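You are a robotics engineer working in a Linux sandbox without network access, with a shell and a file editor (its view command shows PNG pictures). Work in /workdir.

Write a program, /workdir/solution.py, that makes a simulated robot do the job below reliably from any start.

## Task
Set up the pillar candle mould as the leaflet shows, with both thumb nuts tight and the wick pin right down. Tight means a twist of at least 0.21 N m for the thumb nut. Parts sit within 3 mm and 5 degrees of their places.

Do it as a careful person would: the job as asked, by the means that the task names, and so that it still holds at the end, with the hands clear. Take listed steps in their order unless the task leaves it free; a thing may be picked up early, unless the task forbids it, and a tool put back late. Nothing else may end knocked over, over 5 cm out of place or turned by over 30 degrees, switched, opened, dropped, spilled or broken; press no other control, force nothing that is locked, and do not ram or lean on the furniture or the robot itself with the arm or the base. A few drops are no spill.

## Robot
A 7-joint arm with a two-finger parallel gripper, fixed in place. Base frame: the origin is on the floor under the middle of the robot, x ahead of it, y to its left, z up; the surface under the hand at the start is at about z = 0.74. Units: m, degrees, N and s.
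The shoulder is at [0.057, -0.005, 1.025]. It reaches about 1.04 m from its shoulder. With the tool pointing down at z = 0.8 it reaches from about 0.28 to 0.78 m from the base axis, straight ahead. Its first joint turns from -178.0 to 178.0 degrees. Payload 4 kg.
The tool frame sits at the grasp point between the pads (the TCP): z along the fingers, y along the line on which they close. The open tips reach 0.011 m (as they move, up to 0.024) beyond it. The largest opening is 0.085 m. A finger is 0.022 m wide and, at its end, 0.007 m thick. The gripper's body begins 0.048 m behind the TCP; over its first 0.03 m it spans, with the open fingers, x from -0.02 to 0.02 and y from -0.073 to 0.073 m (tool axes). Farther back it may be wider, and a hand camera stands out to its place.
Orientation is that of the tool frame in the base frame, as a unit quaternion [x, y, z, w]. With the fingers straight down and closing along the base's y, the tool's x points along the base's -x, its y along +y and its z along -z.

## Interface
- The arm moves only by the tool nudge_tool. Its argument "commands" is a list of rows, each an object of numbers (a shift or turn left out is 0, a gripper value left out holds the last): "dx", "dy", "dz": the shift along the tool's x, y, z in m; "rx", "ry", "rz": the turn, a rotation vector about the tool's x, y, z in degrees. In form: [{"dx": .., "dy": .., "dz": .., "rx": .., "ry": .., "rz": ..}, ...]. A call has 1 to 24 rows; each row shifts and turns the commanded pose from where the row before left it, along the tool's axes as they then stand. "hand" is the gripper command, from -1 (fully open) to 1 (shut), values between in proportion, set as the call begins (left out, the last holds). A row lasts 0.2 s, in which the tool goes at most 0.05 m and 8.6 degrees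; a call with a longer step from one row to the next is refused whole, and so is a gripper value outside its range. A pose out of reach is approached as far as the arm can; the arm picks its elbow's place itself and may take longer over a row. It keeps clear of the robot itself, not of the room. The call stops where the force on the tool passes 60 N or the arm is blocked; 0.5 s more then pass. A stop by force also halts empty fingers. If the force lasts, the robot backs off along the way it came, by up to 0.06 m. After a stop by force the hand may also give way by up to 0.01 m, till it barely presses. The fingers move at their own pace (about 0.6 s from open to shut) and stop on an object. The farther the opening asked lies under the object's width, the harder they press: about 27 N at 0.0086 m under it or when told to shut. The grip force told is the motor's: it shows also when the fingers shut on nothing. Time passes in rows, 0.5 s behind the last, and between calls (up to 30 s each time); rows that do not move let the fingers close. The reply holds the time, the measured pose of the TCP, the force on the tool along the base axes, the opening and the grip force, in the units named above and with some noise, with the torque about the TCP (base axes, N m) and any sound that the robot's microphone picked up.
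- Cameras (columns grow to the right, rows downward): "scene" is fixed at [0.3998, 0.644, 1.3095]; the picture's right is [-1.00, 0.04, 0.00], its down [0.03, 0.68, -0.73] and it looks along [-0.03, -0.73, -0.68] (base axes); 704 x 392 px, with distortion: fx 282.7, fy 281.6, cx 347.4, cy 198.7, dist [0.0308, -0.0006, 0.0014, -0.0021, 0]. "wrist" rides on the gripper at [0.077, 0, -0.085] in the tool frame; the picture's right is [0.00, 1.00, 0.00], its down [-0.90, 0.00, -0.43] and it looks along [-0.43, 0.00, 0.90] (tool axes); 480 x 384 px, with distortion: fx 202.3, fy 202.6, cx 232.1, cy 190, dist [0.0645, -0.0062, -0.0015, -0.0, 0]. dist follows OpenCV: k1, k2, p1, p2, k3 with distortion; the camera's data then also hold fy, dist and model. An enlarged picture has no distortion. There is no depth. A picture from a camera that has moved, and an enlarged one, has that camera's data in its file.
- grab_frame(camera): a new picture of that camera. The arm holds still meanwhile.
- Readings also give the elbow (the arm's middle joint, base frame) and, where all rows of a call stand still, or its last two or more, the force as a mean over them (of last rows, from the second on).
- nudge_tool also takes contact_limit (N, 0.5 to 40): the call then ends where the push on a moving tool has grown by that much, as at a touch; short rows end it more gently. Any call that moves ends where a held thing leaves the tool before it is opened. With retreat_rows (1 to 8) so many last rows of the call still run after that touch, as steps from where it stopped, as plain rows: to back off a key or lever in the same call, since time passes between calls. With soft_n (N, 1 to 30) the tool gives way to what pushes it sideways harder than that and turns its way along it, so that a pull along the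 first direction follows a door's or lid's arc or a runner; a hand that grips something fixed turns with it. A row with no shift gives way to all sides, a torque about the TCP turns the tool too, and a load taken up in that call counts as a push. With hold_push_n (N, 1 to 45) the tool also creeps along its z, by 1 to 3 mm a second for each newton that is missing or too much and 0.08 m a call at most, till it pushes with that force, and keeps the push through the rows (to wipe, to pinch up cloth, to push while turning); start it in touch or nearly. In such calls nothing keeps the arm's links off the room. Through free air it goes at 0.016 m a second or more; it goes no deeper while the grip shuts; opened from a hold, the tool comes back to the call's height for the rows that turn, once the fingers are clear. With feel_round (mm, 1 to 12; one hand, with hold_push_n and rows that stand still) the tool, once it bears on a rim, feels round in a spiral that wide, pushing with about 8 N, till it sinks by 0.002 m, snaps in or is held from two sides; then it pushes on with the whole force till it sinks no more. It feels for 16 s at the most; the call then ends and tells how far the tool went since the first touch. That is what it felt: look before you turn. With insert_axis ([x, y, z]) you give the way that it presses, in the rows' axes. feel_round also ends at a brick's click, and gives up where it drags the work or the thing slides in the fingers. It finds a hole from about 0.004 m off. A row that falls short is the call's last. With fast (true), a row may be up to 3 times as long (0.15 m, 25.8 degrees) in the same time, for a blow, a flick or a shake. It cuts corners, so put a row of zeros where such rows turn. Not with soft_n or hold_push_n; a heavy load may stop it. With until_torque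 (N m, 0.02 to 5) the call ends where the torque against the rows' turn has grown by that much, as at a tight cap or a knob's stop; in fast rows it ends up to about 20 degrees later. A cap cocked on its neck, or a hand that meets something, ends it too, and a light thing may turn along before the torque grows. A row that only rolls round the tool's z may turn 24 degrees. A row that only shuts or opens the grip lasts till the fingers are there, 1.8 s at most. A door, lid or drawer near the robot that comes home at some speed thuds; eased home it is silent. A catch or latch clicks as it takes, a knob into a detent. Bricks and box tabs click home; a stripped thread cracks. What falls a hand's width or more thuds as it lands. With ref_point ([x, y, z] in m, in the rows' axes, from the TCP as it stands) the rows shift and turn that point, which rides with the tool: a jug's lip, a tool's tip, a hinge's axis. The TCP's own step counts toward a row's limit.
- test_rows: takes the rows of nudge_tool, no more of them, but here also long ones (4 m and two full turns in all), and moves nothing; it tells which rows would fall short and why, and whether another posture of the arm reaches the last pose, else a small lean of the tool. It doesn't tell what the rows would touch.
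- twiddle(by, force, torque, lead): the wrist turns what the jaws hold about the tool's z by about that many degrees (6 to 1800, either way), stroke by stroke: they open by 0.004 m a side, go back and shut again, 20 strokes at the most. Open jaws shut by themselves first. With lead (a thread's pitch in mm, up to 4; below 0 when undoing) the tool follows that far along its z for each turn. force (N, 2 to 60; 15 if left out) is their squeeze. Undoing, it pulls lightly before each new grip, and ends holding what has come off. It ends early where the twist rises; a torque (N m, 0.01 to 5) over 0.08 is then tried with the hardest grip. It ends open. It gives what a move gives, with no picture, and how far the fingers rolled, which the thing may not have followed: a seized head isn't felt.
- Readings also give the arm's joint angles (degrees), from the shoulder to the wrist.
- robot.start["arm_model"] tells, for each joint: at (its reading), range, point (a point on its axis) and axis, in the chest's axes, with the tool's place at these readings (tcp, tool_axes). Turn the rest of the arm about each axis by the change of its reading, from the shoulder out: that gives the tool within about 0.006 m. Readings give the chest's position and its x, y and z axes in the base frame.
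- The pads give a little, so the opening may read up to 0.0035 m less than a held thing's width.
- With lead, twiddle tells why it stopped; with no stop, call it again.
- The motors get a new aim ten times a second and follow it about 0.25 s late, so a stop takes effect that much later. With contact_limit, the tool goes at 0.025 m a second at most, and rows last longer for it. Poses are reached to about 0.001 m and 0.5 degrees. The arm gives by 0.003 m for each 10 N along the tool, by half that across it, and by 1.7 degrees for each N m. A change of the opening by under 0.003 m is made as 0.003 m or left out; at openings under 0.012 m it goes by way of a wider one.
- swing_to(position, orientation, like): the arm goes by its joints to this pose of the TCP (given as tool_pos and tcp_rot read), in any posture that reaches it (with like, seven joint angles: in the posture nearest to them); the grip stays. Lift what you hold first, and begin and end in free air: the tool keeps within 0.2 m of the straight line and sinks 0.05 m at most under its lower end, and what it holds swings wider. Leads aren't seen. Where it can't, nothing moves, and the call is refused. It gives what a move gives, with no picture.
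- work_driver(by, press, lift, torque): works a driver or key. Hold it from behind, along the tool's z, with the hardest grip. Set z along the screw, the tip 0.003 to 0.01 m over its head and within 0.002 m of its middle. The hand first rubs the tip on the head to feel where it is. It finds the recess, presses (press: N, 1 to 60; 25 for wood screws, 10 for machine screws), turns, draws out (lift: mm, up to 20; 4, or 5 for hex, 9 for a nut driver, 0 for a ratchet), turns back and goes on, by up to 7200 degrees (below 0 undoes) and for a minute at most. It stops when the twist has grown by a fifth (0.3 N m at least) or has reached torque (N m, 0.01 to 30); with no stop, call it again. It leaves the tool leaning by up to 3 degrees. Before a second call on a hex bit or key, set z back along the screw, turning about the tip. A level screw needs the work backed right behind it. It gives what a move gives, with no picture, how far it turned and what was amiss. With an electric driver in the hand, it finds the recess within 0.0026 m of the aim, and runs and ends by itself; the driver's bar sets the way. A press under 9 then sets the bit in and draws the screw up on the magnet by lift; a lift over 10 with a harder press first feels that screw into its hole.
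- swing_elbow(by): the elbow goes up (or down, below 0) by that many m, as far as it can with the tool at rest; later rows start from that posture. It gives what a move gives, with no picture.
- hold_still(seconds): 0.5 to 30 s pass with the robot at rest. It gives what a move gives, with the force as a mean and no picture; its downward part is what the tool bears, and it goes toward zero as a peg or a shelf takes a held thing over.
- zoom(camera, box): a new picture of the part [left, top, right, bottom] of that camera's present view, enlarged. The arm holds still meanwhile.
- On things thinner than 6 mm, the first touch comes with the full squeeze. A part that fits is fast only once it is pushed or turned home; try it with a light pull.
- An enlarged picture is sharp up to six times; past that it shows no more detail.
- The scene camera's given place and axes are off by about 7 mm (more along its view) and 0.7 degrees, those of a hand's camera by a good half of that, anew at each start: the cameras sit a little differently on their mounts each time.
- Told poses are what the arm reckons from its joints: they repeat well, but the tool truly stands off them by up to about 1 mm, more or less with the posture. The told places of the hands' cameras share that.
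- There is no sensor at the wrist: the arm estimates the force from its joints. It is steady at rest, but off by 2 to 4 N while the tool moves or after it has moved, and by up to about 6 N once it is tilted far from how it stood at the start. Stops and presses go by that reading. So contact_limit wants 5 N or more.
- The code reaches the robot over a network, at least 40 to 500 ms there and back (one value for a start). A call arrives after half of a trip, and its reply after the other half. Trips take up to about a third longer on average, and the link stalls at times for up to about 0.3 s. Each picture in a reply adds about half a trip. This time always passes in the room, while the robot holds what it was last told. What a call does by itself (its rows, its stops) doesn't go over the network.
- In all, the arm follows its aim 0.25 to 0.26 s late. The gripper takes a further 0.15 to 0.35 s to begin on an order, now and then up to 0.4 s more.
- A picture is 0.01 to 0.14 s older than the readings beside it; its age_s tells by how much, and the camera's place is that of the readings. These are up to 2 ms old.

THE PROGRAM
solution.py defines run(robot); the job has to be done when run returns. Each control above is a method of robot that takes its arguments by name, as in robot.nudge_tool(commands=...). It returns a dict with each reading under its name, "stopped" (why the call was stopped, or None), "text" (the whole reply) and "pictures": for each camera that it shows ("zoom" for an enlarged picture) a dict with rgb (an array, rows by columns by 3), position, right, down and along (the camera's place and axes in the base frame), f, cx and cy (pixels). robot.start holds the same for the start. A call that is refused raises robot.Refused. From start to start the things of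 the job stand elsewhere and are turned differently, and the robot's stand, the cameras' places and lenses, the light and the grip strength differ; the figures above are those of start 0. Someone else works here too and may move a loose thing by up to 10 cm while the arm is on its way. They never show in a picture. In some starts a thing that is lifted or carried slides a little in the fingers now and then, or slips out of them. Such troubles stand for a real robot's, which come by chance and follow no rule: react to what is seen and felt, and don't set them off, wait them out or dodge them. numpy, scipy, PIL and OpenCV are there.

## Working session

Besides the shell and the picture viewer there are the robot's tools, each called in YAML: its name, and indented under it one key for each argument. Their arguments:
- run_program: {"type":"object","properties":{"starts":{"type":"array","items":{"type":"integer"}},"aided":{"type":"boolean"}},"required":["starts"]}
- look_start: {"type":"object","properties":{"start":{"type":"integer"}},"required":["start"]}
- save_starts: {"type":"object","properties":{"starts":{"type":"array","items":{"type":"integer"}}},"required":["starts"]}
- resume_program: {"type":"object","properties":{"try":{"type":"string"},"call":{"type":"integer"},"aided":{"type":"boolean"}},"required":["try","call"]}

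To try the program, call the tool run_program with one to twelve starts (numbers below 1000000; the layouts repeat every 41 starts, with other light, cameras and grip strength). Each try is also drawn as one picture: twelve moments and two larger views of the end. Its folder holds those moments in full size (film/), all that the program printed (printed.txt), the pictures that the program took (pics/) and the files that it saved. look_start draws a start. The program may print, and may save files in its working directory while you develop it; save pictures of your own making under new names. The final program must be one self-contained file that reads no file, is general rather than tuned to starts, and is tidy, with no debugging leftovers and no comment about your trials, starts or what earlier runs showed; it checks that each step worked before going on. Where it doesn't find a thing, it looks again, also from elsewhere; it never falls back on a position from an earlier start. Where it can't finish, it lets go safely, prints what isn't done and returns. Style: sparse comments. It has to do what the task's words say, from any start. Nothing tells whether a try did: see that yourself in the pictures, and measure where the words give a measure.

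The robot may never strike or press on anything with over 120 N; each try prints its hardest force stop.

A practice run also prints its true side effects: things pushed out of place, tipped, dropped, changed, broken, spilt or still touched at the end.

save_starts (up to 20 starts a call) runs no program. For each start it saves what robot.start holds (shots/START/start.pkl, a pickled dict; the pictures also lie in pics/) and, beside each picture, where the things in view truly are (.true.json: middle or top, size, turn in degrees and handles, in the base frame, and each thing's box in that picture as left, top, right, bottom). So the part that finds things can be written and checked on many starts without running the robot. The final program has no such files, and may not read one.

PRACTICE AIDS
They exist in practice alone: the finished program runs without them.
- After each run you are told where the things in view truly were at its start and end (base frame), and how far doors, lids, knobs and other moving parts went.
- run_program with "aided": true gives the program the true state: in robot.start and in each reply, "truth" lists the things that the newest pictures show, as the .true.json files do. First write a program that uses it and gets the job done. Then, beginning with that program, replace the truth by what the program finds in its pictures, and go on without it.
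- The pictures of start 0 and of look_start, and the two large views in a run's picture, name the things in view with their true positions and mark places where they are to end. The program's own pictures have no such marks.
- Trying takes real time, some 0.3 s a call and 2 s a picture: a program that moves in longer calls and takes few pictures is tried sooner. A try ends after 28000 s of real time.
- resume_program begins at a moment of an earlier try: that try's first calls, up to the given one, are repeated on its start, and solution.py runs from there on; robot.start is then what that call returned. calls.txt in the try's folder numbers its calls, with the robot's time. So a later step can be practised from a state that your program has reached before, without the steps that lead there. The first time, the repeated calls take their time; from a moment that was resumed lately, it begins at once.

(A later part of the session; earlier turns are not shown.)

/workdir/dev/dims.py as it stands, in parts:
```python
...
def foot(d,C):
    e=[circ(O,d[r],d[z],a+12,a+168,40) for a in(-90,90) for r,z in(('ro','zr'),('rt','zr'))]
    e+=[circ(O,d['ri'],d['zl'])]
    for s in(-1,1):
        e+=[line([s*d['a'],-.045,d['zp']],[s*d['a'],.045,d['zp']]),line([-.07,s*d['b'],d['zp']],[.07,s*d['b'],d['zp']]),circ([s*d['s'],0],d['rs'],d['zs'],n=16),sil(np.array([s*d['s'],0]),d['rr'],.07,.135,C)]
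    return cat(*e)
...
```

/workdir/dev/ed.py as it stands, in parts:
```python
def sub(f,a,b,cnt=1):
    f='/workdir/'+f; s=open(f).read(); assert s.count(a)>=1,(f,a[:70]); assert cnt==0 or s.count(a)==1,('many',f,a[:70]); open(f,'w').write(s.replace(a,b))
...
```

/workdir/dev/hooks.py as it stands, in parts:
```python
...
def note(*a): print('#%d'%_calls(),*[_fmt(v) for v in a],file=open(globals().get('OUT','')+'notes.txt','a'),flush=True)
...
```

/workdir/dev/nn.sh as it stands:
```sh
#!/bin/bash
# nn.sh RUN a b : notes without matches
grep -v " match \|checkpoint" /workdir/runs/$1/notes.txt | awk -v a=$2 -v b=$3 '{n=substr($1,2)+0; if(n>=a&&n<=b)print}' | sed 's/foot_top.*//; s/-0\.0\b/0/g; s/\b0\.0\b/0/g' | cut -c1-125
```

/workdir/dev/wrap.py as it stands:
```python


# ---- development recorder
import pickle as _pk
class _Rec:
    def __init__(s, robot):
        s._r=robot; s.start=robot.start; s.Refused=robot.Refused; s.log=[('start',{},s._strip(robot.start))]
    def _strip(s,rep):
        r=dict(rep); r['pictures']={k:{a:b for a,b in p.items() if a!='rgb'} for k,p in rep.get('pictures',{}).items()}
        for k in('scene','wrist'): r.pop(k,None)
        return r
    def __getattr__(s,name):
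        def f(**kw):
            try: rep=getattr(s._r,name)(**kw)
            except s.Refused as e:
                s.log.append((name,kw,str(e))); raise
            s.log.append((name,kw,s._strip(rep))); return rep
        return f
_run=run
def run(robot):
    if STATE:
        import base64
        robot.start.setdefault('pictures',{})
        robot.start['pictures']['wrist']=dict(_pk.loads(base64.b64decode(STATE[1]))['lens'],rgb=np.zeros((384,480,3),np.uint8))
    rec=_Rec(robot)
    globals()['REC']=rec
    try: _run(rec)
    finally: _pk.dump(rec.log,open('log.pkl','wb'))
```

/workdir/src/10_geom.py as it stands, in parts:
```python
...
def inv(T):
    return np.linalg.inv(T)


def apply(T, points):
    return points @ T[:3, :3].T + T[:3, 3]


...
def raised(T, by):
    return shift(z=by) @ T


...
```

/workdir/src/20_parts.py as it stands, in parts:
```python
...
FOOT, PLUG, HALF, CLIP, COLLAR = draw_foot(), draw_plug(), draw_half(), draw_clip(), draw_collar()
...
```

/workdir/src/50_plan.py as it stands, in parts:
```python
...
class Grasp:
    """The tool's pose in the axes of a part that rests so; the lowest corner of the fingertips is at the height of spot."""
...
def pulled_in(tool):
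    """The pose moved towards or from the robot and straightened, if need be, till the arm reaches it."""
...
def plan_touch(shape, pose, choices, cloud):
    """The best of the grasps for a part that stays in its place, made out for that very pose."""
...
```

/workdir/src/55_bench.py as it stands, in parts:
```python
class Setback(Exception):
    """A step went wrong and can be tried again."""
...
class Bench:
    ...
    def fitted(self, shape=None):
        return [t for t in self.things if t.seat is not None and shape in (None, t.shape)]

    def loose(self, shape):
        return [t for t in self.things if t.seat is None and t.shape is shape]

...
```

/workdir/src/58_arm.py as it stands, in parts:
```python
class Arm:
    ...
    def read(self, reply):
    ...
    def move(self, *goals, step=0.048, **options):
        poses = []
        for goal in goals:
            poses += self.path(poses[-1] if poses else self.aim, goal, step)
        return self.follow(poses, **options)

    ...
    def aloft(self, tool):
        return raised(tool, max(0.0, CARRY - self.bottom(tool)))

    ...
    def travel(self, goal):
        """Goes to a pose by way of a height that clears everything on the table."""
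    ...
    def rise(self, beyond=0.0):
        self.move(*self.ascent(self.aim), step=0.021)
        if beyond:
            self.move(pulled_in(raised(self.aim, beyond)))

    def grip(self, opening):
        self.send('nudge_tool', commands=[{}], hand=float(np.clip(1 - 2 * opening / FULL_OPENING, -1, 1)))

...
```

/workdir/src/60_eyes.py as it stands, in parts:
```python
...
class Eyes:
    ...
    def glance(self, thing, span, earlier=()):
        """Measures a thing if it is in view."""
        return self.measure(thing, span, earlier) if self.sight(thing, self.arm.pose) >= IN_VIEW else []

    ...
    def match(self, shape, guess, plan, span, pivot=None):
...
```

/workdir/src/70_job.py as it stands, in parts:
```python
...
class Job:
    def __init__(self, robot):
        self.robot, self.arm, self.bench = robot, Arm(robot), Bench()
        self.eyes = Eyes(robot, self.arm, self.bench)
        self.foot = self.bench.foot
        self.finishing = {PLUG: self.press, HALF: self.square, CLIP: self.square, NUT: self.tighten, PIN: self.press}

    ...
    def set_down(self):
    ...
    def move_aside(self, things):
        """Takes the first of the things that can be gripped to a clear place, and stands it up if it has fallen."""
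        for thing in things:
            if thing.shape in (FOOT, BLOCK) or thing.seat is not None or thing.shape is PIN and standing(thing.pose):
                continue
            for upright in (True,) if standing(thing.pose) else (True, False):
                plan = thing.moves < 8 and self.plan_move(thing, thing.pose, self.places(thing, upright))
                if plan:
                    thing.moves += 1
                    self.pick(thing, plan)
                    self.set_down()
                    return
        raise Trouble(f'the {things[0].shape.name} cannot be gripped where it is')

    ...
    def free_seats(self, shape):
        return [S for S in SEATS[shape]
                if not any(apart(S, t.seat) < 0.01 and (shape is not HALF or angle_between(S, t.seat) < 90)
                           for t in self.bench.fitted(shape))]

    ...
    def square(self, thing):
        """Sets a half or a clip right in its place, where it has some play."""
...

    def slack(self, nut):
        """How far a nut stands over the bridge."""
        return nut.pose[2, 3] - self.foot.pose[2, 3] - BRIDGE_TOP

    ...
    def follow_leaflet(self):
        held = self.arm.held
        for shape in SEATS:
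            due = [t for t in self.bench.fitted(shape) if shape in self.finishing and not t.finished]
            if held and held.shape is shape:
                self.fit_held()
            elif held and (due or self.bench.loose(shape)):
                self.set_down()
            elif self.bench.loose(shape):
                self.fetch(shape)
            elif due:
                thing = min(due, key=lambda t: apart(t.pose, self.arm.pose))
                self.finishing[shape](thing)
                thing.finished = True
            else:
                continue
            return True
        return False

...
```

View /workdir/dev/v.png

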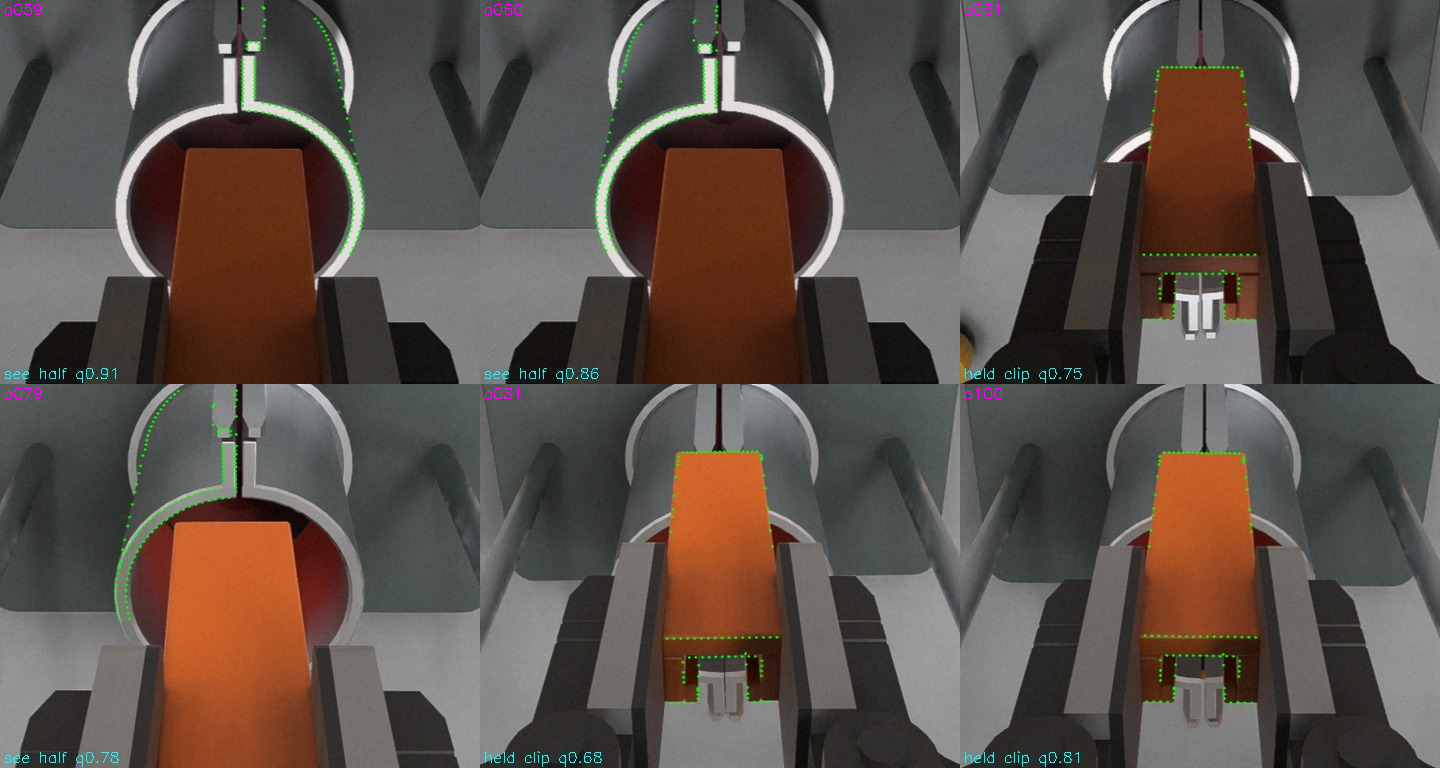

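```bash
cd /workdir && cat > dev/t_probe.py <<'EOF'
import glob,re,collections
tot=collections.Counter(); 
for d in sorted(glob.glob('runs/0[23]*_start*')):
    try: L=open(d+'/notes.txt').read().splitlines()
    except: continue
    cur=None; seq=[]; gaps=[]
    for l in L:
        m=re.match(r'#\d+ plan (\w+)',l)
        if m: cur=m.group(1)
        m=re.match(r'#\d+ misfit half <(\S+) (\S+) \S+\|\S+ \S+ (\S+)>',l)
        if m: gaps.append((float(m.group(1)),float(m.group(3))))
        m=re.match(r'#\d+ in (\S+) (\S+) (\d+) ',l)
        if m and m.group(3)=='7':
            first=m.group(1)=='0' and m.group(2)=='0'
            tot[cur,first]+=1
            if not first: seq.append((cur,m.group(1),m.group(2)))
    if seq: print(d,gaps[-2:],collections.Counter(s[0] for s in seq))
print(tot)
EOF
python3 dev/t_probe.py; cat src/50_plan.py
```

```text
runs/020_start15 [(0.9, 0.7), (-0.3, 0.2)] Counter({'half': 4, 'clip': 1})
runs/020_start8 [(-1.2, 0.4), (-1.2, -2.8)] Counter({'clip': 6})
runs/021_start16 [(0.7, 0.0), (0.3, 0.0)] Counter({'clip': 3})
runs/021_start18 [(1.1, -0.1), (-0.4, -0.4)] Counter({'clip': 2})
runs/022_start8 [(0.7, 0.5), (1.0, -0.5)] Counter({'clip': 7})
runs/025_start12 [(1.1, 0.1), (-0.4, -0.3)] Counter({'clip': 2})
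runs/030_start44 [(0.1, 0.4), (0.3, 0.5)] Counter({'clip': 4})
runs/031_start41 [(-0.0, -0.4), (0.6, -0.1)] Counter({'clip': 2})
runs/031_start42 [(0.9, -0.1), (-0.4, -0.1)] Counter({'clip': 1})
runs/031_start43 [(0.4, -0.5), (0.5, 0.3)] Counter({'clip': 2})
runs/031_start46 [(0.5, -0.0), (1.2, -0.1)] Counter({'clip': 3})
runs/031_start51 [(-0.1, 0.5), (-0.2, 0.4)] Counter({'nut': 2})
runs/031_start58 [(0.3, -0.7), (0.7, -0.3)] Counter({'clip': 2})
runs/032_start3 [(-0.1, 0.6), (0.8, 0.7)] Counter({'clip': 1})
runs/032_start7 [(0.5, 0.5), (1.0, -0.1)] Counter({'clip': 3})
runs/036_start26 [(-0.7, 0.1), (1.3, -0.1)] Counter({'clip': 5, 'nut': 1})
runs/039_start62 [(0.3, 0.0), (0.8, 0.5)] Counter({'clip': 12})
runs/039_start66 [(1.1, -0.1), (0.1, -0.1)] Counter({'clip': 2})
runs/039_start83 [(0.2, -0.5), (0.8, -0.0)] Counter({'clip': 4})
Counter({('half', True): 105, ('clip', True): 101, ('nut', True): 79, ('clip', False): 62, ('plug', True): 52, ('collar', True): 45, ('bridge', True): 43, ('pin', True): 38, ('half', False): 4, (None, True): 3, ('nut', False): 3})
CARRY = TABLE + 0.158
NEAREST, REACH = 0.29, 0.727


class Grasp:
    """The tool's pose in the axes of a part that rests so; the lowest corner of the fingertips is at the height of spot."""

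    def __init__(self, spot, yaw, tilt, width, play, depth, cost=0.0, rest=np.eye(4)):
        self.width, self.open = width, min(width + play, FULL_OPENING)
        self.cost, self.up = cost + abs(tilt) / 8, rest[2, :3]
        slant = np.radians(abs(tilt))
        lift = depth * np.cos(slant) + 0.011 * np.sin(slant)
        self.tool = (inv(rest) @ shift(*spot) @ shift(z=lift) @ turn('z', yaw) @ turn('x', 180) @ turn('y', tilt)
                     @ shift(z=depth - tip_reach(width)))


def grasps(shape):
    tilts = (0, -10, 10, -20, 20, -30, 30, -40, 40)
    if shape is HALF:
        return [Grasp((0.0258 * np.cos(np.radians(a)), 0.0258 * np.sin(np.radians(a)), 0.058), a + side, tilt, 0.005, 0.017, 0.01,
                      abs(abs(a) - 45) / 10) for a in (-65, -55, -45, -35, -15, 15, 35, 45, 55, 65) for side in (-90, 90) for tilt in tilts]
    if shape is CLIP:
        return [Grasp((0, y, z), side, tilt, 0.018, 0.014, depth, cost) for side in (-90, 90) for tilt in tilts + (-5, 5, -15, 15)
                for y, z, depth, cost in ((0.003, 0.044, 0.008, 0), (0.0075, 0.048, 0.005, 4))]
    if shape is BRIDGE:
        return ([Grasp((0, 0, 0.0025), 0, tilt, 0.022, 0.014, 0.004) for tilt in tilts[:5]]
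                + [Grasp((0, 0, 0.0128), yaw, tilt, 0.016, 0.014, 0.004, 4) for yaw in range(0, 180, 30) for tilt in tilts[:5]])
    if shape is FOOT:
        return [Grasp((0, 0, 0.0178), yaw, tilt, 0.065, 0.014, 0.004) for yaw in (-50, -35, -20, 20, 35, 50) for tilt in tilts[:7]]
    low, width, depth = {PLUG: (0.012, 0.048, 0.004), COLLAR: (0.0085, 0.057, 0.006), NUT: (0.005, 0.029, 0.006),
                         PIN: (0.111, 0.018, 0.008)}[shape]
    return [Grasp((0, 0, low), 0, tilt, width, 0.014, depth) for tilt in tilts]


def fallen_grasps(shape):
    usual = [side * tilt for side in (-1, 1) for tilt in (5, 18, 30, 38, 45, 52, 60)]
    return [Grasp(spot, yaw + 90 - 90 * side, side * tilt, width, 0.014, 0.005 if lean(rest) > 45 else 0.0068, 4 * index, rest)
            for rest, grips in shape.rests for index, (spot, width, yaw, tilts) in enumerate(grips)
            for side in (-1, 1) for tilt in tilts or usual]


def twins(shape, pose):
    """The poses in which a part looks and fits the same."""
    return [pose @ turn('z', a) for a in np.arange(0, 360, shape.period or (180 if lean(pose) > 45 else 15))]


def doubles(shape, pose):
    """The poses, at the same place and height, that can be taken for this one from afar."""
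    poses = [pose @ shift(*shape.middle()) @ R @ shift(*-shape.middle()) for R in shape.doubles]
    return [raised(T, lowest(shape, pose) - lowest(shape, T)) for T in poses]


def overbend(tool):
    """How far the wrist would be bent too far; a rolled hand draws the elbow aside, which bends it more."""
    return norm(bend(tool)) + abs(roll(tool)) / 16 - 112


def pulled_in(tool):
    """The pose moved towards or from the robot and straightened, if need be, till the arm reaches it."""
    arm = wrist(tool) - SHOULDER
    allowed = np.sqrt(np.maximum(np.square([NEAREST, REACH]) - arm[2] ** 2, 0.01))
    tool = shift(*(arm[:2] * (np.clip(norm(arm[:2]), *allowed) / norm(arm[:2]) - 1))) @ tool
    excess = overbend(tool)
    if excess > 0:
        tool[:3, :3] = Rotation.from_rotvec(-0.7 * excess * bend(tool) / norm(bend(tool)), degrees=True).as_matrix() @ tool[:3, :3]
    return tool


def climb(tool, bottom):
    """Poses up from the tool's, till a point now at height bottom clears everything on the table."""
    rise = max(CARRY - bottom, 0.01)
    return [pulled_in(raised(tool, h)) for h in np.linspace(0, rise, int(rise / 0.02) + 2)[1:]]


def lowest(shape, pose):
    return apply(pose, shape.skin())[:, 2].min()


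def gap(solids, cloud):
    """The least distance between posed shapes and a cloud of points."""
    least = 0.05
    for shape, pose in solids:
        local = apply(inv(pose), cloud)
        extent = shape.skin()
        local = local[((local > extent.min(0) - 0.02) & (local < extent.max(0) + 0.02)).all(1)]
        least = min(least, shape.distance(local).min(initial=1))
    return least


def posture_cost(tool, spare=1):
    """What a pose costs the arm; spare scales the reserve that is kept from the arm's limits."""
    if (not NEAREST + 0.01 * spare < stretch(tool) < REACH - 0.005 * spare or abs(roll(tool)) > 155 - 5 * spare
            or overbend(tool) > -2 * spare or norm(wrist(tool)[:2] - SHOULDER[:2]) < 0.2 or tool[2, 2] > -0.45):
        return np.inf
    return (100 * max(0.0, stretch(tool) - 0.68, (0.35 - stretch(tool)) / 3) + max(0.0, abs(roll(tool)) - 100) / 25
            + max(0.0, lean(tool) - 45) / 5)


def access_cost(shape, pose, grasp, cloud, lift, spare=1):
    """What it costs to come from above to a part with this grasp and to leave again; inf if that can't be done.

    The part has to go straight up by lift before it is free; with a lift of 0 it is left where it is.
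    """
    tool = pose @ grasp.tool
    cost = max(posture_cost(tool, spare), posture_cost(raised(tool, lift), spare))
    if not np.isfinite(cost):
        return cost
    hands = [draw_hand(opening) for opening in (grasp.width, grasp.open)]
    if min(lowest(part, tool) for part in hands + [FITTINGS]) < TABLE + 0.0015 * spare:
        return np.inf
    near = cloud[norm(cloud[:, :2] - (tool[:2, 3] + wrist(tool)[:2]) / 2) < 0.25]
    way = climb(tool, lowest(shape, pose) if lift else lowest(hands[1], tool))
    room = min(gap([(hands[0], tool)], near), *(gap([(hands[1], T), (FITTINGS, T)], near) for T in [tool] + way))
    swept = gap([(shape, T @ inv(grasp.tool)) for T in way if lift and apart(T, tool) + angle_between(T, tool) * MM > MM], cloud)
    if room < 0.0015 * spare or swept < 0.003 * spare:
        return np.inf
    return cost + max(0.0, 0.008 - room) * 600


def best_access(shape, poses, grasp, cloud, lift, limit=np.inf, spare=1):
    """The cheapest of the poses to take or leave a part in with this grasp, as (cost, pose)."""
    best = limit, None
    for bound, pose in sorted(((posture_cost(T @ grasp.tool, spare), T) for T in poses), key=lambda entry: entry[0]):
        if bound >= best[0]:
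            break
        cost = access_cost(shape, pose, grasp, cloud, lift, spare)
        if cost < best[0]:
            best = cost, pose
    return best


def plan_touch(shape, pose, choices, cloud):
    """The best of the grasps for a part that stays in its place, made out for that very pose."""
    best = np.inf, None
    for grasp in sorted(choices, key=lambda g: g.cost):
        cost, twin = best_access(shape, twins(shape, pose), grasp, cloud, 0, best[0] - grasp.cost, 0.5)
        if twin is not None:
            grasp.tool = inv(pose) @ twin @ grasp.tool
            best = cost + grasp.cost, grasp
    if best[1] is None:
        raise Trouble(f'the hand cannot get at the {shape.name}')
    return best[1]


def plan_transfer(shape, start, goals, cloud, lifts, shunned):
    """The best grasp to bring a part to one of the goals, with the twins of start and goal that it is meant for."""
    best = np.inf, None
    for grasp in sorted(grasps(shape) if standing(start) else fallen_grasps(shape), key=lambda g: g.cost):
        sources = [T for T in twins(shape, start) if T[2, :3] @ grasp.up > 0.7
                   and not any(apart(T @ grasp.tool, S) < 0.008 and angle_between(T @ grasp.tool, S) < 20 for S in shunned)]
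        taking, source = best_access(shape, sources, grasp, cloud, lifts[0], best[0] - grasp.cost)
        if source is not None:
            leaving, goal = best_access(shape, goals, grasp, cloud, lifts[1], best[0] - grasp.cost - taking)
            if goal is not None:
                best = grasp.cost + taking + leaving, (grasp, source, goal)
    note('plan', shape.name, best[0])  #DEV
    return best[1]
```

```bash
cd /workdir && cat src/55_bench.py | sed -n 1,200p; cat dev/ed.py; cat build.sh; ls runs/039_start68/state* | head -20; ls runs/039_start62/state* | head -30
```

```text
class Setback(Exception):
    """A step went wrong and can be tried again."""


class Trouble(Exception):
    """The job cannot go on."""


class Thing:
    """A part. Its seat is where it is fitted, in the foot's axes; a lost part keeps its last known pose."""

    def __init__(self, shape):
        self.shape, self.pose, self.seat, self.failed_grips = shape, None, None, []
        self.lost, self.fallen, self.finished, self.moves = True, False, False, 0

    def skin(self):
        return apply(self.pose, self.shape.skin())


class Bench:
    """What is known of the things on the table."""

    def __init__(self):
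        self.things = [Thing(shape) for shape in (FOOT, PLUG, COLLAR, NUT, NUT, BLOCK, PIN, CLIP, CLIP, BRIDGE, HALF, HALF)]
        self.foot = self.things[0]
        self.leaflet = Thing(LEAFLET)
        self.ground = None

    def known(self, without=None):
        return [t for t in self.things if t is not without and not t.lost and (t.seat is None or not self.foot.lost)]

    def fitted(self, shape=None):
        return [t for t in self.things if t.seat is not None and shape in (None, t.shape)]

    def loose(self, shape):
        return [t for t in self.things if t.seat is None and t.shape is shape]

    def around(self, thing):
        return [(t.shape, t.pose) for t in self.known(thing) if apart(t.pose, thing.pose) < 0.2]

    def neighbours(self, thing):
        """The things that stand close enough to be in the hand's way, the closest first."""
        tree = cKDTree(thing.skin()[:, :2])
        gaps = {t: tree.query(t.skin()[:, :2])[0].min() for t in self.known(thing)}
        return sorted((t for t in gaps if gaps[t] < (0.04 if t.skin()[:, 2].max() < TABLE + 0.03 else 0.1)), key=gaps.get)

    def cloud(self, without):
        return np.vstack([t.skin() if t.seat is None else apply(self.foot.pose @ t.seat, t.shape.skin())
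                          for t in self.known(without) + [self.leaflet]])

    def put(self, thing, pose):
        """Notes where a thing is; what is fitted to the foot goes with it."""
        if thing is self.foot and thing.pose is not None:
            pose = min(twins(FOOT, pose), key=lambda T: angle_between(T, thing.pose))
            for part in self.fitted():
                part.pose = pose @ inv(thing.pose) @ part.pose
        thing.pose, thing.lost = raised(pose, max(0.0, TABLE - lowest(thing.shape, pose))), False

    def taken(self, shape, pose):
        """Whether known things fill much of the room that a part would have at this pose."""
        skin = apply(pose, shape.skin())
        inside = np.zeros(len(skin), bool)
        for thing in self.known():
            if norm(thing.skin().mean(0) - skin.mean(0)) < 0.012:
                return True
            if thing.shape in (FOOT, PIN):
                inside |= thing.shape.distance(apply(inv(thing.pose), skin)) < -MM
            else:
                planes = ConvexHull(thing.skin()).equations
                inside |= (skin @ planes[:, :3].T + planes[:, 3]).max(1) < -MM
        return inside.mean() > 0.22

    def free_spots(self, thing):
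        """Clear places, among the places where parts have lain, that the arm reaches well; the best first."""
        hull = cv2.convexHull(self.ground)
        xs, ys = (np.arange(a, b, 0.02) for a, b in zip(self.ground.min(0), self.ground.max(0)))
        grid = np.array([p for p in itertools.product(xs, ys) if cv2.pointPolygonTest(hull, tuple(map(float, p)), True) > 0])
        room = cKDTree(self.cloud(thing)[:, :2]).query(grid)[0]
        merit = np.minimum(room, 0.1) - 0.3 * np.maximum(abs(norm(grid - SHOULDER[:2]) - 0.5) - 0.06, 0)
        spots = []
        for _ in range(3):
            spots.append(grid[merit.argmax()])
            merit[norm(grid - spots[-1]) < 0.06] = -np.inf
        return spots


def sub(f,a,b,cnt=1):
    f='/workdir/'+f; s=open(f).read(); assert s.count(a)>=1,(f,a[:70]); assert cnt==0 or s.count(a)==1,('many',f,a[:70]); open(f,'w').write(s.replace(a,b))
def cut(f,a,b,new=''):
    f='/workdir/'+f; s=open(f).read(); i=s.index(a); j=s.index(b,i) if b else len(s); open(f,'w').write(s[:i]+new+s[j:])
G,P,V,L,B,A,E,J=('src/'+n+'.py' for n in('10_geom','20_parts','30_vision','50_plan','55_bench','58_arm','60_eyes','70_job'))
#!/bin/bash
# build.sh final | build.sh [extra.py] | build.sh resume RUNDIR CALL [extra.py]
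cd /workdir
if [ "$1" = final ]; then cat src/*.py | grep -v '#DEV' > solution.py
elif [ "$1" = resume ]; then (cat src/[1-3]*.py dev/hooks.py src/[4-9]*.py $4; echo; echo "STATE=($3,'$(base64 -w0 $2/state$(printf %03d $3).pkl)')"; cat dev/wrap.py) > solution.py
else cat src/[1-3]*.py dev/hooks.py src/[4-9]*.py $1 dev/wrap.py > solution.py; fi
python3 -m py_compile solution.py
runs/039_start68/state000.pkl
runs/039_start68/state025.pkl
runs/039_start68/state035.pkl
runs/039_start68/state040.pkl
runs/039_start68/state043.pkl
runs/039_start68/state049.pkl
runs/039_start68/state060.pkl
runs/039_start68/state072.pkl
runs/039_start68/state083.pkl
runs/039_start68/state107.pkl
runs/039_start68/state117.pkl
runs/039_start68/state141.pkl
runs/039_start68/state151.pkl
runs/039_start68/state153.pkl
runs/039_start68/state166.pkl
runs/039_start68/state186.pkl
runs/039_start68/state200.pkl
runs/039_start68/state213.pkl
runs/039_start68/state235.pkl
runs/039_start68/state245.pkl
runs/039_start62/state000.pkl
runs/039_start62/state025.pkl
runs/039_start62/state035.pkl
runs/039_start62/state045.pkl
runs/039_start62/state052.pkl
runs/039_start62/state063.pkl
runs/039_start62/state065.pkl
runs/039_start62/state078.pkl
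runs/039_start62/state088.pkl
runs/039_start62/state100.pkl
runs/039_start62/state111.pkl
runs/039_start62/state124.pkl
runs/039_start62/state127.pkl
runs/039_start62/state130.pkl
runs/039_start62/state140.pkl
runs/039_start62/state174.pkl
runs/039_start62/state185.pkl
runs/039_start62/state237.pkl
runs/039_start62/state247.pkl
runs/039_start62/state259.pkl
runs/039_start62/state262.pkl
runs/039_start62/state266.pkl
runs/039_start62/state271.pkl
runs/039_start62/state284.pkl
runs/039_start62/state294.pkl
runs/039_start62/state305.pkl
runs/039_start62/state316.pkl
runs/039_start62/state326.pkl
runs/039_start62/state336.pkl
runs/039_start62/state349.pkl
```

```bash
cd /workdir && cat src/60_eyes.py
```

```text
AREA, WIDE_AREA = ((0.2, -0.42), (0.98, 0.62)), ((0.2, -0.72), (0.98, 0.72))
IN_BLOCK = shift(z=0.0062)
MATCH = 0.52
IN_VIEW = 50


class Eyes:
    """Finds and measures things with the wrist camera."""

    def __init__(self, robot, arm, bench):
        self.robot, self.arm, self.bench = robot, arm, bench
        self.lens = robot.start['pictures']['wrist']
        u, _, vt = np.linalg.svd(np.array([self.lens[axis] for axis in ('right', 'down', 'along')]).T)
        self.camera = inv(arm.pose) @ np.vstack([np.c_[u @ vt, self.lens['position']], [0, 0, 0, 1]])

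    def zoom(self, box):
        picture = self.robot.zoom(camera='wrist', box=[int(round(v)) for v in box])['pictures']['zoom']
        return View(picture, self.arm.pose, self.arm.opening, self.camera)

    def look(self, points, margin=0.005):
        """An enlarged picture of the points."""
        d = apply(inv(self.arm.pose @ self.camera), points)
        d[:, 2] = np.maximum(d[:, 2], 0.02)
        x = d[:, :2] / d[:, 2:]
        x = x * (1 + self.lens['dist'][0] * np.minimum((x * x).sum(1, keepdims=True), 3))
        size = np.array(self.lens['rgb'].shape[1::-1])
        pixels = np.clip(x * self.lens['f'] + [self.lens['cx'], self.lens['cy']], 0, size)
        extent = np.ptp(pixels, axis=0) + 2 * margin * self.lens['f'] / np.median(d[:, 2])
        half = size * np.clip((extent / size).max(), 1 / 6, 0.9) / 2
        middle = np.clip((pixels.min(0) + pixels.max(0)) / 2, half, size - half)
        return self.zoom(np.r_[middle - half, middle + half])

    def fit(self, thing, span, views):
        pivot, level = level_frame(thing.shape, thing.pose), not span[2]
        if thing.shape is HALF and lean(thing.pose) > 45:
            span = (*span[:2], 1, 14, 0, span[5])
        if not thing.shape.period and lean(thing.pose) < 5:
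            span = (*span[:5], 0)
        if thing.shape is PIN and standing(thing.pose):
            span, pivot = (*span[:3], 3, 3, 0), thing.pose @ shift(z=0.12)
        fit = Fit(thing.shape, thing.pose, views, span, self.bench.around(thing), pivot)
        show(fit, 'see')  #DEV
        raised_span, leaning_span = (*span[:2], 2, *span[3:]), (*span[:2], 4, 12, 12, span[5])
        for freer_span, limit in ((raised_span, MATCH + 0.1 + 0.12 * thing.fallen), (leaning_span, MATCH * thing.fallen)):
            if fit.quality < limit and level:
                freer = Fit(thing.shape, thing.pose, views, freer_span, self.bench.around(thing), pivot)
                show(freer, 'freer')  #DEV
                fit = freer if freer.rated(fit) > fit.quality + 0.1 else fit
        return fit

    def fit_held(self, span, views):
        """Fits the held part about the pads; the axes are those of the tool without its tilt."""
        arm, thing = self.arm, self.arm.held
        tilt = np.degrees(np.arctan2(arm.pose[2, 0], -arm.pose[2, 2]))
        pivot = arm.pose @ shift(z=tip_reach(arm.opening) - 0.008) @ turn('y', -tilt)
        dent = max(0.0, 1 - (arm.opening + MM) / arm.grasp.width) if thing.shape is PLUG else 0.0
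        squash = np.diag([1 + dent / 4, 1 - dent, 1, 1])
        fit = Fit(thing.shape, thing.pose @ squash, views, span, self.bench.around(thing), pivot)
        show(fit, 'held')  #DEV
        fit.pose = fit.pose @ inv(squash)
        return fit

    def sight(self, thing, tool):
        """How many of a thing's edge points the camera would see with the tool at this pose."""
        view = View(self.lens, tool, self.arm.opening, self.camera)
        return len(visible_edges(thing.shape, thing.pose, view, self.bench.around(thing))[0])

    def face(self, thing):
        """Goes to where the camera sees most of a thing."""
        tools = [self.vantage(thing.skin().mean(0), side, 0.18, back) for side in range(-135, 136, 45) for back in (0, 0.05)]
        self.arm.travel(max(tools, key=lambda T: np.log(self.sight(thing, T) + 1) - abs(roll(T) - roll(self.arm.pose)) / 900))

    def other_way_round(self, thing, views):
        """Takes a pose that is easily mistaken for a loose thing's own if it fits clearly better, and tells."""
        shape, others = thing.shape, self.bench.around(thing)
        own, *rivals = (Fit(shape, T, views, (6, 6, 1, 0, 0, 6), others, level_frame(shape, T))
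                        for T in [thing.pose] + doubles(shape, thing.pose))
        rival = max(rivals, key=lambda fit: fit.rated(own))
        show(own, 'own'), show(rival, 'rival')  #DEV
        better = rival.rated(own) > max(own.quality, MATCH) + 0.08
        if better:
            self.bench.put(thing, rival.pose)
        return better

    def measure(self, thing, span, earlier=()):
        """Takes a thing's pose from a new picture, or finds that it is no longer there or lies another way round."""
        shape, views = thing.shape, [self.look(thing.skin(), (span[0] + 2) * MM)]
        fit = self.fit(thing, span, views)
        doubtful = thing.seat is None and shape.doubles and fit.quality < (0.75 if earlier else MATCH)
        if doubtful and self.other_way_round(thing, views + list(earlier)):
            raise Setback(f'the {shape.name} lies another way round')
        if fit.quality < MATCH:
            thing.lost = True
            raise Setback(f'the {shape.name} is not where it was')
        self.bench.put(thing, fit.pose)
        return views

    def glance(self, thing, span, earlier=()):
        """Measures a thing if it is in view."""
        return self.measure(thing, span, earlier) if self.sight(thing, self.arm.pose) >= IN_VIEW else []

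    def inspect(self, thing, span):
        """Measures a thing, from elsewhere if it is not in view."""
        if self.sight(thing, self.arm.pose) < IN_VIEW:
            self.face(thing)
        self.measure(thing, span)

    def vantage(self, point, side, height, back=0.0):
        """A tool pose from which the camera looks down at a point, leaning outwards if that is far."""
        for slant in range(0, 50, 5):
            tool = self.arm.aloft(shift(*point[:2], TABLE) @ turn('z', azimuth(point)) @ turn('y', -slant) @ turn('z', side)
                                  @ shift(back - 0.06, 0, height) @ turn('x', 180))
            if stretch(tool) < REACH - 0.01:
                break
        return pulled_in(tool)

    def wide_views(self):
        return [self.zoom((0, 10, 256, 215)), self.zoom((224, 10, 480, 215))]

    def sweep(self, radius, side, first=-30, last=54):
        views = []
        for angle in np.arange(first, last + 1, 14.0)[::side] - 6 * side:
            spot = SHOULDER[:2] + radius * np.array([np.cos(np.radians(angle)), np.sin(np.radians(angle))])
            self.arm.travel(pulled_in(self.arm.aloft(hand_down((*spot, TABLE + 0.28), angle + 90 * side))))
            views += self.wide_views()
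        return views

    def circle(self, point):
        views = []
        for side in self.arm.side() * np.array([100, 0, -100]):
            self.arm.travel(self.vantage(point, side, 0.26, 0.03))
            views += self.wide_views()
        return views

    def guesses(self, shape, plan, fallen):
        """Likely poses of a part, as (score, pose); a part that may have fallen can lie any way, also on the foot."""
        rests = [np.eye(4)] * (shape is not PIN) + [rest for rest, _ in shape.rests if fallen]
        poses = [entry for rest in rests for entry in plan.candidates(shape, rest)]
        foot, block = self.bench.foot, self.bench.loose(BLOCK)[0]
        if fallen and not foot.lost:
            poses += [(score, T) for rest in rests for score, T in plan.candidates(shape, rest, FOOT.levels[0])
                      if apart(T, foot.pose) < 0.11]
        poses = [(score, T) for score, T in poses if score > 0.1 and not self.bench.taken(shape, T)]
        return poses + [(1, block.pose @ IN_BLOCK)] if shape is PIN and not block.lost else poses

    def match(self, shape, guess, plan, span, pivot=None):
        views = [v for v in plan.views if v.shows(v.project(apply(guess, shape.skin())), -10).mean() > 0.2]
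        others = [(t.shape, t.pose) for t in self.bench.known() if apart(t.pose, guess) < 0.2]
        fit = Fit(shape, guess, views, span, others, level_frame(shape, guess) if pivot is None else pivot)
        unscreened = sum(len(visible_edges(shape, fit.pose, view)[0]) for view in views)
        fit.quality *= min(1.0, fit.count / max(0.45 * unscreened, 100))
        if shape is NUT and lean(guess) > 45:
            # On its side a nut has few edges to show, so its colour counts too.
            fit.quality *= min(1.12, 3 * fit.tint())
        note('match', shape.name, fit.quality, fit.count, fit.pose)  #DEV
        return fit

    def match_level(self, shape, guess, plan):
        if lean(guess) > 45:
            spans = {HALF: (5, 5, 1, 12, 0, 10), BRIDGE: (14, 30, 0, 0, 0, 5)}
            return self.match(shape, guess, plan, spans.get(shape, (5, 5, 1, 0, 0, 10)))
        if shape is PIN:
            return self.match(shape, guess, plan, (1, 1, 0, 3, 3, 0), guess)
        return self.match(shape, guess, plan, (5, 5, 0, 0, 0, 10 if shape.period else 0))

    def match_leaning(self, shape, guess, plan):
        """The best fit of a part that may lean on something, any way round a level guess."""
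        frame = level_frame(shape, guess)
        starts = [frame @ turn('z', a) @ turn('x', 25) @ turn('z', -a) @ inv(frame) @ guess for a in range(0, 360, 60)]
        fits = [self.match(shape, raised(T, lowest(shape, guess) - lowest(shape, T)), plan, (8, 8, 5, 14, 14, 14))
                for T in starts + [guess]]
        return self.match(shape, max(fits, key=lambda fit: fit.quality).pose, plan, (3, 3, 3, 8, 8, 8))

    def recognise(self, thing, plan, fallen):
        """Takes the best match for a lost thing in a plan of the table, if there is one."""
        shape = thing.shape
        matches = [(score, self.match_level(shape, guess, plan)) for score, guess in self.guesses(shape, plan, fallen)]
        if not matches:
            return
        score, found = max(matches, key=lambda m: np.sqrt(m[0]) * (m[1].quality - 0.45) * m[1].count * (m[1].quality > MATCH)
                           + m[0] * 1e-3)
        if fallen:
            rivals = [self.match_level(shape, T, plan) for T in doubles(shape, found.pose)]
            found = max([found] + rivals, key=lambda fit, own=found: fit.rated(own))
        if fallen and shape.rests and not (shape is PIN and standing(found.pose)):
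            leaning = self.match_leaning(shape, found.pose, plan)
            if leaning.quality > max(found.quality, MATCH) + 0.05 and abs(lean(leaning.pose) - lean(found.pose)) > 6:
                found = leaning
        # Any two parallel lines look rather like the bridge.
        if found.quality > MATCH + fallen * (0.17 if shape is BRIDGE else 0.06):
            show(found, 'found')  #DEV
            thing.seat, thing.fallen, thing.finished = None, fallen, False
            self.bench.put(thing, found.pose if thing.pose is None or lean(found.pose) < 45 else
                           min(found.pose, found.pose @ shape.flip, key=lambda T: apart(T, thing.pose)))

    def recognise_all(self, views, area, fallen):
        plan = Plan(views, *area)
        for thing in self.bench.things:
            if thing.lost:
                self.recognise(thing, plan, fallen)
                plan.layers.clear()
        return not any(thing.lost for thing in self.bench.things)

    def calibrate(self):
        """Finds how the camera really sits on the hand from pictures of the open fingertips; tells if it could."""
        arm, points = self.arm, FINGERTIPS.points
        arm.grip(FULL_OPENING)
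        views = [self.look(apply(arm.pose, points[side * points[:, 1] > 0]), 0.009) for side in (-1, 1)]
        for view in views:
            view.hand = FINGERTIPS
        seen = arm.pose
        for span in ((12, 12, 14, 0, 0, 0), (3, 3, 3, 2, 2, 2), (1, 1, 1, 1, 1, 1)):
            fit = Fit(FINGERTIPS, seen, views, span)
            seen = fit.pose
        note('calibration', fit.quality, inv(arm.pose) @ seen)  #DEV
        if fit.quality > 0.7:
            self.camera = inv(seen) @ arm.pose @ self.camera
        return fit.quality > 0.7

    def survey(self):
        side, calibrated = self.arm.side(), False
        for radius in (0.58, 0.45, 0.66):
            self.arm.unfold(hand_down((0.5, 0.1 - 0.35 * side, TABLE + 0.28), 60 * side))
            calibrated = calibrated or self.calibrate()
            views = self.sweep(radius, side)
            if calibrated and self.recognise_all(views, AREA, False):
                self.bench.leaflet.pose = Plan(views, *AREA).leaflet()
                self.bench.ground = np.float32([t.pose[:2, 3] for t in self.bench.things])
                return
            side = -side
        raise Trouble('not found: ' + ', '.join(t.shape.name for t in self.bench.things if t.lost))

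    def confirm(self, thing, least=MATCH + 0.08, views=None):
        """Looks whether a thing is at its noted place, and tells."""
        if views is None:
            self.face(thing)
            views = [self.look(thing.skin(), 0.008)]
        fit = self.fit(thing, (6, 6, 0, 0, 0, 6), views)
        if fit.quality > least:
            self.bench.put(thing, fit.pose)
        else:
            thing.lost = True
        return not thing.lost

    def search(self, views, area):
        """Looks for the lost things in the views and checks each find from close by; tells if all are found."""
        lost = [t for t in self.bench.things if t.lost]
        self.recognise_all(views, area, True)
        return all([not t.lost and self.confirm(t, MATCH - 0.04) for t in lost])

    def pick_out(self, thing, poses):
        """Takes the likeliest of some poses near a lost thing's last place, if it is seen there; tells if it is."""
        shape, span = thing.shape, (3, 3, 4, 3, 3, 4 if thing.shape.period else 0)
        views = [self.look(np.vstack([apply(T, shape.skin()) for T in poses]))]
        fits = [Fit(shape, T, views, span, self.bench.around(thing), level_frame(shape, T)) for T in poses]
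        fullest = max(fits, key=lambda fit: fit.count)
        best = max(fits, key=lambda fit: fit.rated(fullest))
        show(best, 'picked out')  #DEV
        if best.quality > MATCH + 0.13 and best.count >= IN_VIEW:
            self.bench.put(thing, best.pose)
        return not thing.lost

    def find_lost(self, thing, likely):
        """Looks for a lost thing: at its last place and the likely ones, round there, then all over the table."""
        if self.confirm(thing) or likely and self.pick_out(thing, likely):
            return
        if thing.shape is PIN:
            self.confirm(self.bench.loose(BLOCK)[0])
        point = thing.skin().mean(0)
        views = self.circle(point)
        if thing.seat is not None and self.confirm(thing, views=views):
            return
        if self.search(views, (point[:2] - 0.22, point[:2] + 0.22)):
            return
        for radius in (0.58, 0.43, 0.66):
            if self.search(self.sweep(radius, self.arm.side(), -58, 54), WIDE_AREA):
                return
        raise Trouble('not found: ' + ', '.join(t.shape.name for t in self.bench.things if t.lost))
```

```bash
cd /workdir && cat > /tmp/e.py <<'EOF'
exec(open('/workdir/dev/ed.py').read())
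sub(J,"HALF: self.square, CLIP","HALF: self.line_up, CLIP")
sub(J,"""            self.set_down()
            raise Setback(f'the {shape.name} does not go into its seat')""","""            for half in self.bench.fitted(HALF)[:shape in (HALF, CLIP, COLLAR)]:
                half.finished = False
            self.set_down()
            raise Setback(f'the {shape.name} does not go into its seat')""")
sub(J,"""    def slack(self, nut):""",'''    def pinch(self, seat):
        """Presses the two flanges at a clip's seat together, if the hand gets at them."""
        arm, cloud = self.arm, self.bench.cloud(None)
        x, y, z = apply(inv(self.foot.pose @ seat), cloud).T
        flanges = (abs(x) < 0.007) & (abs(y + 0.004) < 0.012) & (z > 0.002)
        choices = [Grasp((0, 0.005, 0.056), side, tilt, 0.0102, 0.016, 0.008) for side in (-90, 90) for tilt in range(-20, 21, 5)]
        try:
            grasp = plan_touch(CLIP, self.foot.pose @ seat, choices, cloud[~flanges])
        except Trouble:
            note('no pinch')  #DEV
            return
        arm.rise()
        arm.grip(grasp.open)
        arm.travel(pulled_in(arm.aloft(self.foot.pose @ seat @ grasp.tool)))
        self.eyes.glance(self.foot, (4, 4, 0, 0, 0, 2))
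        tool = self.foot.pose @ seat @ grasp.tool
        arm.move(pulled_in(raised(tool, 0.034)))
        if not arm.move(tool, step=0.003, contact_limit=8):
            arm.grip(0)
            note('pinched', arm.opening, arm.force)  #DEV
            arm.grip(grasp.open)
        arm.move(pulled_in(raised(tool, 0.034)), step=0.01)

    def line_up(self, _):
        """Sets the fitted halves right; a gap between them would leave the clips too little room."""
        for seat in [] if self.bench.loose(HALF) else self.free_seats(CLIP):
            self.pinch(seat)
        for half in self.bench.fitted(HALF):
            self.square(half)

    def slack(self, nut):''')
sub(J,"            elif self.bench.loose(shape):\n","            elif self.bench.loose(shape) and not (due and shape is HALF):\n")
EOF
python3 /tmp/e.py; (cat dev/x_stop.py; echo "STOP = lambda j: len(j.bench.fitted(CLIP))==2") > /tmp/xs.py; ./build.sh resume runs/039_start62 124 /tmp/xs.py; cat dev/x_stop.py
```

```text
_ns = Job.next_step
def _ns2(self):
    if STOP(self): raise Trouble('dev stop')
    return _ns(self)
Job.next_step = _ns2
```

resume_program:
  try: "039_start62"
  call: 124

```text
start 62: the program ran to its end; ended at 404 s after 95 calls; force stops 0; side effects: none; picture: runs/040_start62/film.png
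truly, at the start (base frame, m): mould foot middle [0.651, 0.057, 0.81], turned -1.0 degrees; mould plug middle [0.584, 0.199, 0.751], turned -172.0 degrees; mould half middle [0.701, 0.181, 0.78], turned 125.0 degrees; mould clip middle [0.518, -0.033, 0.77], turned -101.0 degrees; mould half middle [0.426, 0.014, 0.78], turned -145.0 degrees; mould clip middle [0.758, -0.107, 0.77], turned -51.0 degrees; pouring collar middle [0.618, 0.279, 0.75], turned 100.0 degrees; mould bridge middle [0.49, 0.168, 0.751], turned -83.0 degrees; wick pin middle [0.599, -0.252, 0.81], turned -92.0 degrees; thumb nut middle [0.495, 0.016, 0.748], turned 110.0 degrees; thumb nut middle [0.534, -0.085, 0.748], turned -147.0 degrees
truly, at the end (base frame, m): mould foot middle [0.651, 0.057, 0.81], turned -1.0 degrees; mould plug middle [0.651, 0.058, 0.767], turned -144.0 degrees; mould half middle [0.637, 0.058, 0.8], turned 178.0 degrees; mould clip middle [0.652, 0.097, 0.786], turned -2.0 degrees; mould half middle [0.665, 0.057, 0.8], turned -1.0 degrees; mould clip middle [0.649, 0.018, 0.786], turned 179.0 degrees; pouring collar middle [0.618, 0.279, 0.75], turned 100.0 degrees; mould bridge middle [0.49, 0.168, 0.751], turned -83.0 degrees; wick pin middle [0.599, -0.252, 0.81], turned -92.0 degrees; thumb nut middle [0.495, 0.016, 0.748], turned 110.0 degrees; thumb nut middle [0.534, -0.085, 0.748], turned -147.0 degrees; leaflet middle [0.899, 0.002, 0.873], turned -91.0 degrees; pin block middle [0.6, -0.253, 0.76], turned -92.0 degrees
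Traceback (most recent call last):
  File "solution.py", line 2048, in run
    job.assemble()
    ~~~~~~~~~~~~^^
  File "solution.py", line 2011, in assemble
    if not self.next_step():
           ~~~~~~~~~~~~~~^^
  File "solution.py", line 2058, in _ns2
    if STOP(self): raise Trouble('dev stop')
                   ^^^^^^^^^^^^^^^^^^^^^^^^^
<run_path>.Trouble: dev stop
Stopped: dev stop. Not done: collar, nut, nut, pin, clip, clip, bridge.
```

```bash
cd /workdir && dev/nn.sh 040_start62 0 400 | cut -c1-150
```

```text
#128 o1 see foot q0.80 n340 d <0.2 0 0|0 0 -0.1> 
#131 pinched 0.0097 [2.2 1.4 -2.2]
#137 o2 see foot q0.91 n315 d <0.3 0.8 0|0 0 -0.4> 
#140 pinched 0.0097 [2.0 -1.4 0.4]
#144 o3 see foot q0.93 n269 d <-0.2 0.4 0|0 0 0> 
#145 o4 see half q0.71 n163 d <0.3 0.5 0|0 0 0.2> 
#145 misfit half <0.3 0.5 0|0 0 0.2>
#147 o5 see foot q0.92 n270 d <0.6 -1.1 0|0 0 -0.1> 
#148 o6 see half q0.92 n168 d <0.2 0.2 0|0 0 0.3> 
#148 misfit half <0.2 0.1 0|0 0 0.3>
#151 o7 see foot q0.77 n342 d <-0.1 -0.6 0|0 0 0.2> 
#154 pinched 0.0097 [1.0 1.7 1.6]
#160 o8 see foot q0.90 n324 d <-0.5 1.7 0|0 0 0.1> 
#163 pinched 0.0097 [0.6 -0.2 0.2]
#167 o9 see foot q0.91 n270 d <-0.2 0.2 0|0 0 -0.1> 
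#168 o10 see half q0.72 n163 d <0.3 0.4 0|0 0 -0.3> 
#168 misfit half <0.3 0.4 0|0 0 -0.3>
#170 o11 see foot q0.94 n270 d <0.3 -1.1 0|0 0 0> 
#171 o12 see half q0.94 n168 d <0.1 0.3 0|0 0 -0.1> 
#171 misfit half <0.1 0.3 0|0 0 -0.1>
#171 plan clip 6.33
#174 o13 see clip q0.80 n118 d <0.4 0.3 0|0 0 -0.6> 
#176 o14 see clip q0.71 n119 d <0 0.7 0|0 0 -0.1> 
#176 o15 own clip q0.62 n237 d <0 0.1 0.3|0 0 -0.2> 
#176 o16 rival clip q0.42 n261 d <0 -0.7 0.2|0 0 -0.1> 
#178 down [-0.4 0 0.3]mm [-0.6 0.7 -0.4]
#179 grip 0.0179 [-0.5 1.1 0]
#180 o17 held clip q0.76 n88 d <0.1 -0.1 0|0 0 0.2> 
#184 o18 held clip q0.79 n88 d <0 0 0|0.1 0.1 0> 
#184 o19 held clip q0.78 n91 d <-1.1 0 1.1|0.2 0.7 -0.1> 
#185 o20 see foot q0.79 n375 d <0.4 0.7 0|0 0 -0.2> 
#186 o21 see half q0.77 n125 d <-0.1 0.7 0|0 0 -0.3> 
#186 o22 see half q0.71 n124 d <0.6 0 0|0 0 0> 
#188 o23 held clip q0.78 n88 d <0 0 0|0 0 0.1> 
#188 o24 held clip q0.74 n91 d <-1.3 0 1.3|0.2 0.7 -0.1> 
#191 in 0 0 7 [0.2 0 0]mm [0.5 1.3 3.4]
#194 o25 see clip q0.79 n97 d <0.7 -0.3 0|0 0 0.3> 
#194 seated clip <0.7 -0.3 0|0 0 0.3>
#194 plan clip 2.96
#198 o26 see clip q0.85 n108 d <-0.6 0.1 0|0 0 0.6> 
#200 o27 see clip q0.81 n118 d <0 0.8 0|0 0 -0.1> 
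#202 down [-0.1 -0.5 0.5]mm [0.2 1.5 -1.0]
#203 grip 0.0179 [0.3 1.3 -0.6]
#204 o28 held clip q0.69 n90 d <-0.2 0.2 0|0 0 -1.4> 
#207 o29 held clip q0.76 n90 d <0 0.1 -0.1|0.1 0 0.1> 
#207 o30 held clip q0.82 n89 d <-1.3 0.1 1.4|0.1 0.6 0.2> 
#208 o31 see foot q0.74 n374 d <-0.2 -1.1 0|0 0 0.4> 
#209 o32 see half q0.88 n128 d <0.3 0.5 0|0 0 -1.0> 
#209 o33 see half q0.87 n124 d <0.4 -0.4 0|0 0 -1.0> 
#211 o34 held clip q0.74 n90 d <0 0.1 0|0.2 0 0.1> 
#211 o35 held clip q0.75 n90 d <-1.4 0 1.6|0 0.6 0.2> 
#214 in 0 0 7 [0.2 0 0.3]mm [-2.0 2.3 2.8]
#217 o36 see clip q0.70 n96 d <0.4 0.2 0|0 0 -1.1> 
#217 seated clip <0.4 0.2 0|0 0 -1.1>
```

```bash
cd /workdir && ./build.sh resume runs/039_start68 72
```

```text
(no output)
```

resume_program:
  try: "039_start68"
  call: 72

```text
start 68: the program ran to its end; ended at 1248 s after 477 calls; force stops 0; side effects: none; picture: runs/041_start68/film.png
truly, at the start (base frame, m): mould foot middle [0.583, 0.154, 0.81], turned -6.0 degrees; mould plug middle [0.611, 0.352, 0.751], turned -82.0 degrees; mould half middle [0.723, 0.305, 0.78], turned -154.0 degrees; mould clip middle [0.704, 0.087, 0.77], turned -77.0 degrees; mould half middle [0.746, 0.163, 0.78], turned -15.0 degrees; mould clip middle [0.626, 0.044, 0.77], turned -129.0 degrees; pouring collar middle [0.537, 0.32, 0.75], turned -93.0 degrees; mould bridge middle [0.457, 0.174, 0.751], turned -79.0 degrees; wick pin middle [0.739, 0.014, 0.81], turned -91.0 degrees; thumb nut middle [0.412, 0.023, 0.748], turned 5.0 degrees; thumb nut middle [0.584, -0.002, 0.748], turned 69.0 degrees; pin block middle [0.74, 0.013, 0.76], turned -91.0 degrees
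truly, at the end (base frame, m): mould foot middle [0.583, 0.154, 0.81], turned -6.0 degrees; mould plug middle [0.583, 0.154, 0.767], turned -118.0 degrees; mould half middle [0.57, 0.156, 0.8], turned 173.0 degrees; mould clip middle [0.58, 0.114, 0.786], turned 174.0 degrees; mould half middle [0.598, 0.153, 0.8], turned -7.0 degrees; mould clip middle [0.588, 0.194, 0.786], turned -7.0 degrees; pouring collar middle [0.584, 0.154, 0.843], turned -157.0 degrees; mould bridge middle [0.583, 0.154, 0.865], turned 174.0 degrees; wick pin middle [0.583, 0.155, 0.831], turned -85.0 degrees; thumb nut middle [0.524, 0.16, 0.874], turned -104.0 degrees; thumb nut middle [0.643, 0.148, 0.874], turned 9.0 degrees; pin block middle [0.74, 0.013, 0.76], turned -91.0 degrees; leaflet middle [0.928, 0.097, 0.873], turned -98.0 degrees
Trying again: the clip does not go into its seat.
Trying again: the clip slipped out of the fingers.
Trying again: the clip slipped out of the fingers.
Trying again: the clip lies another way round.
The mould is set up.
```

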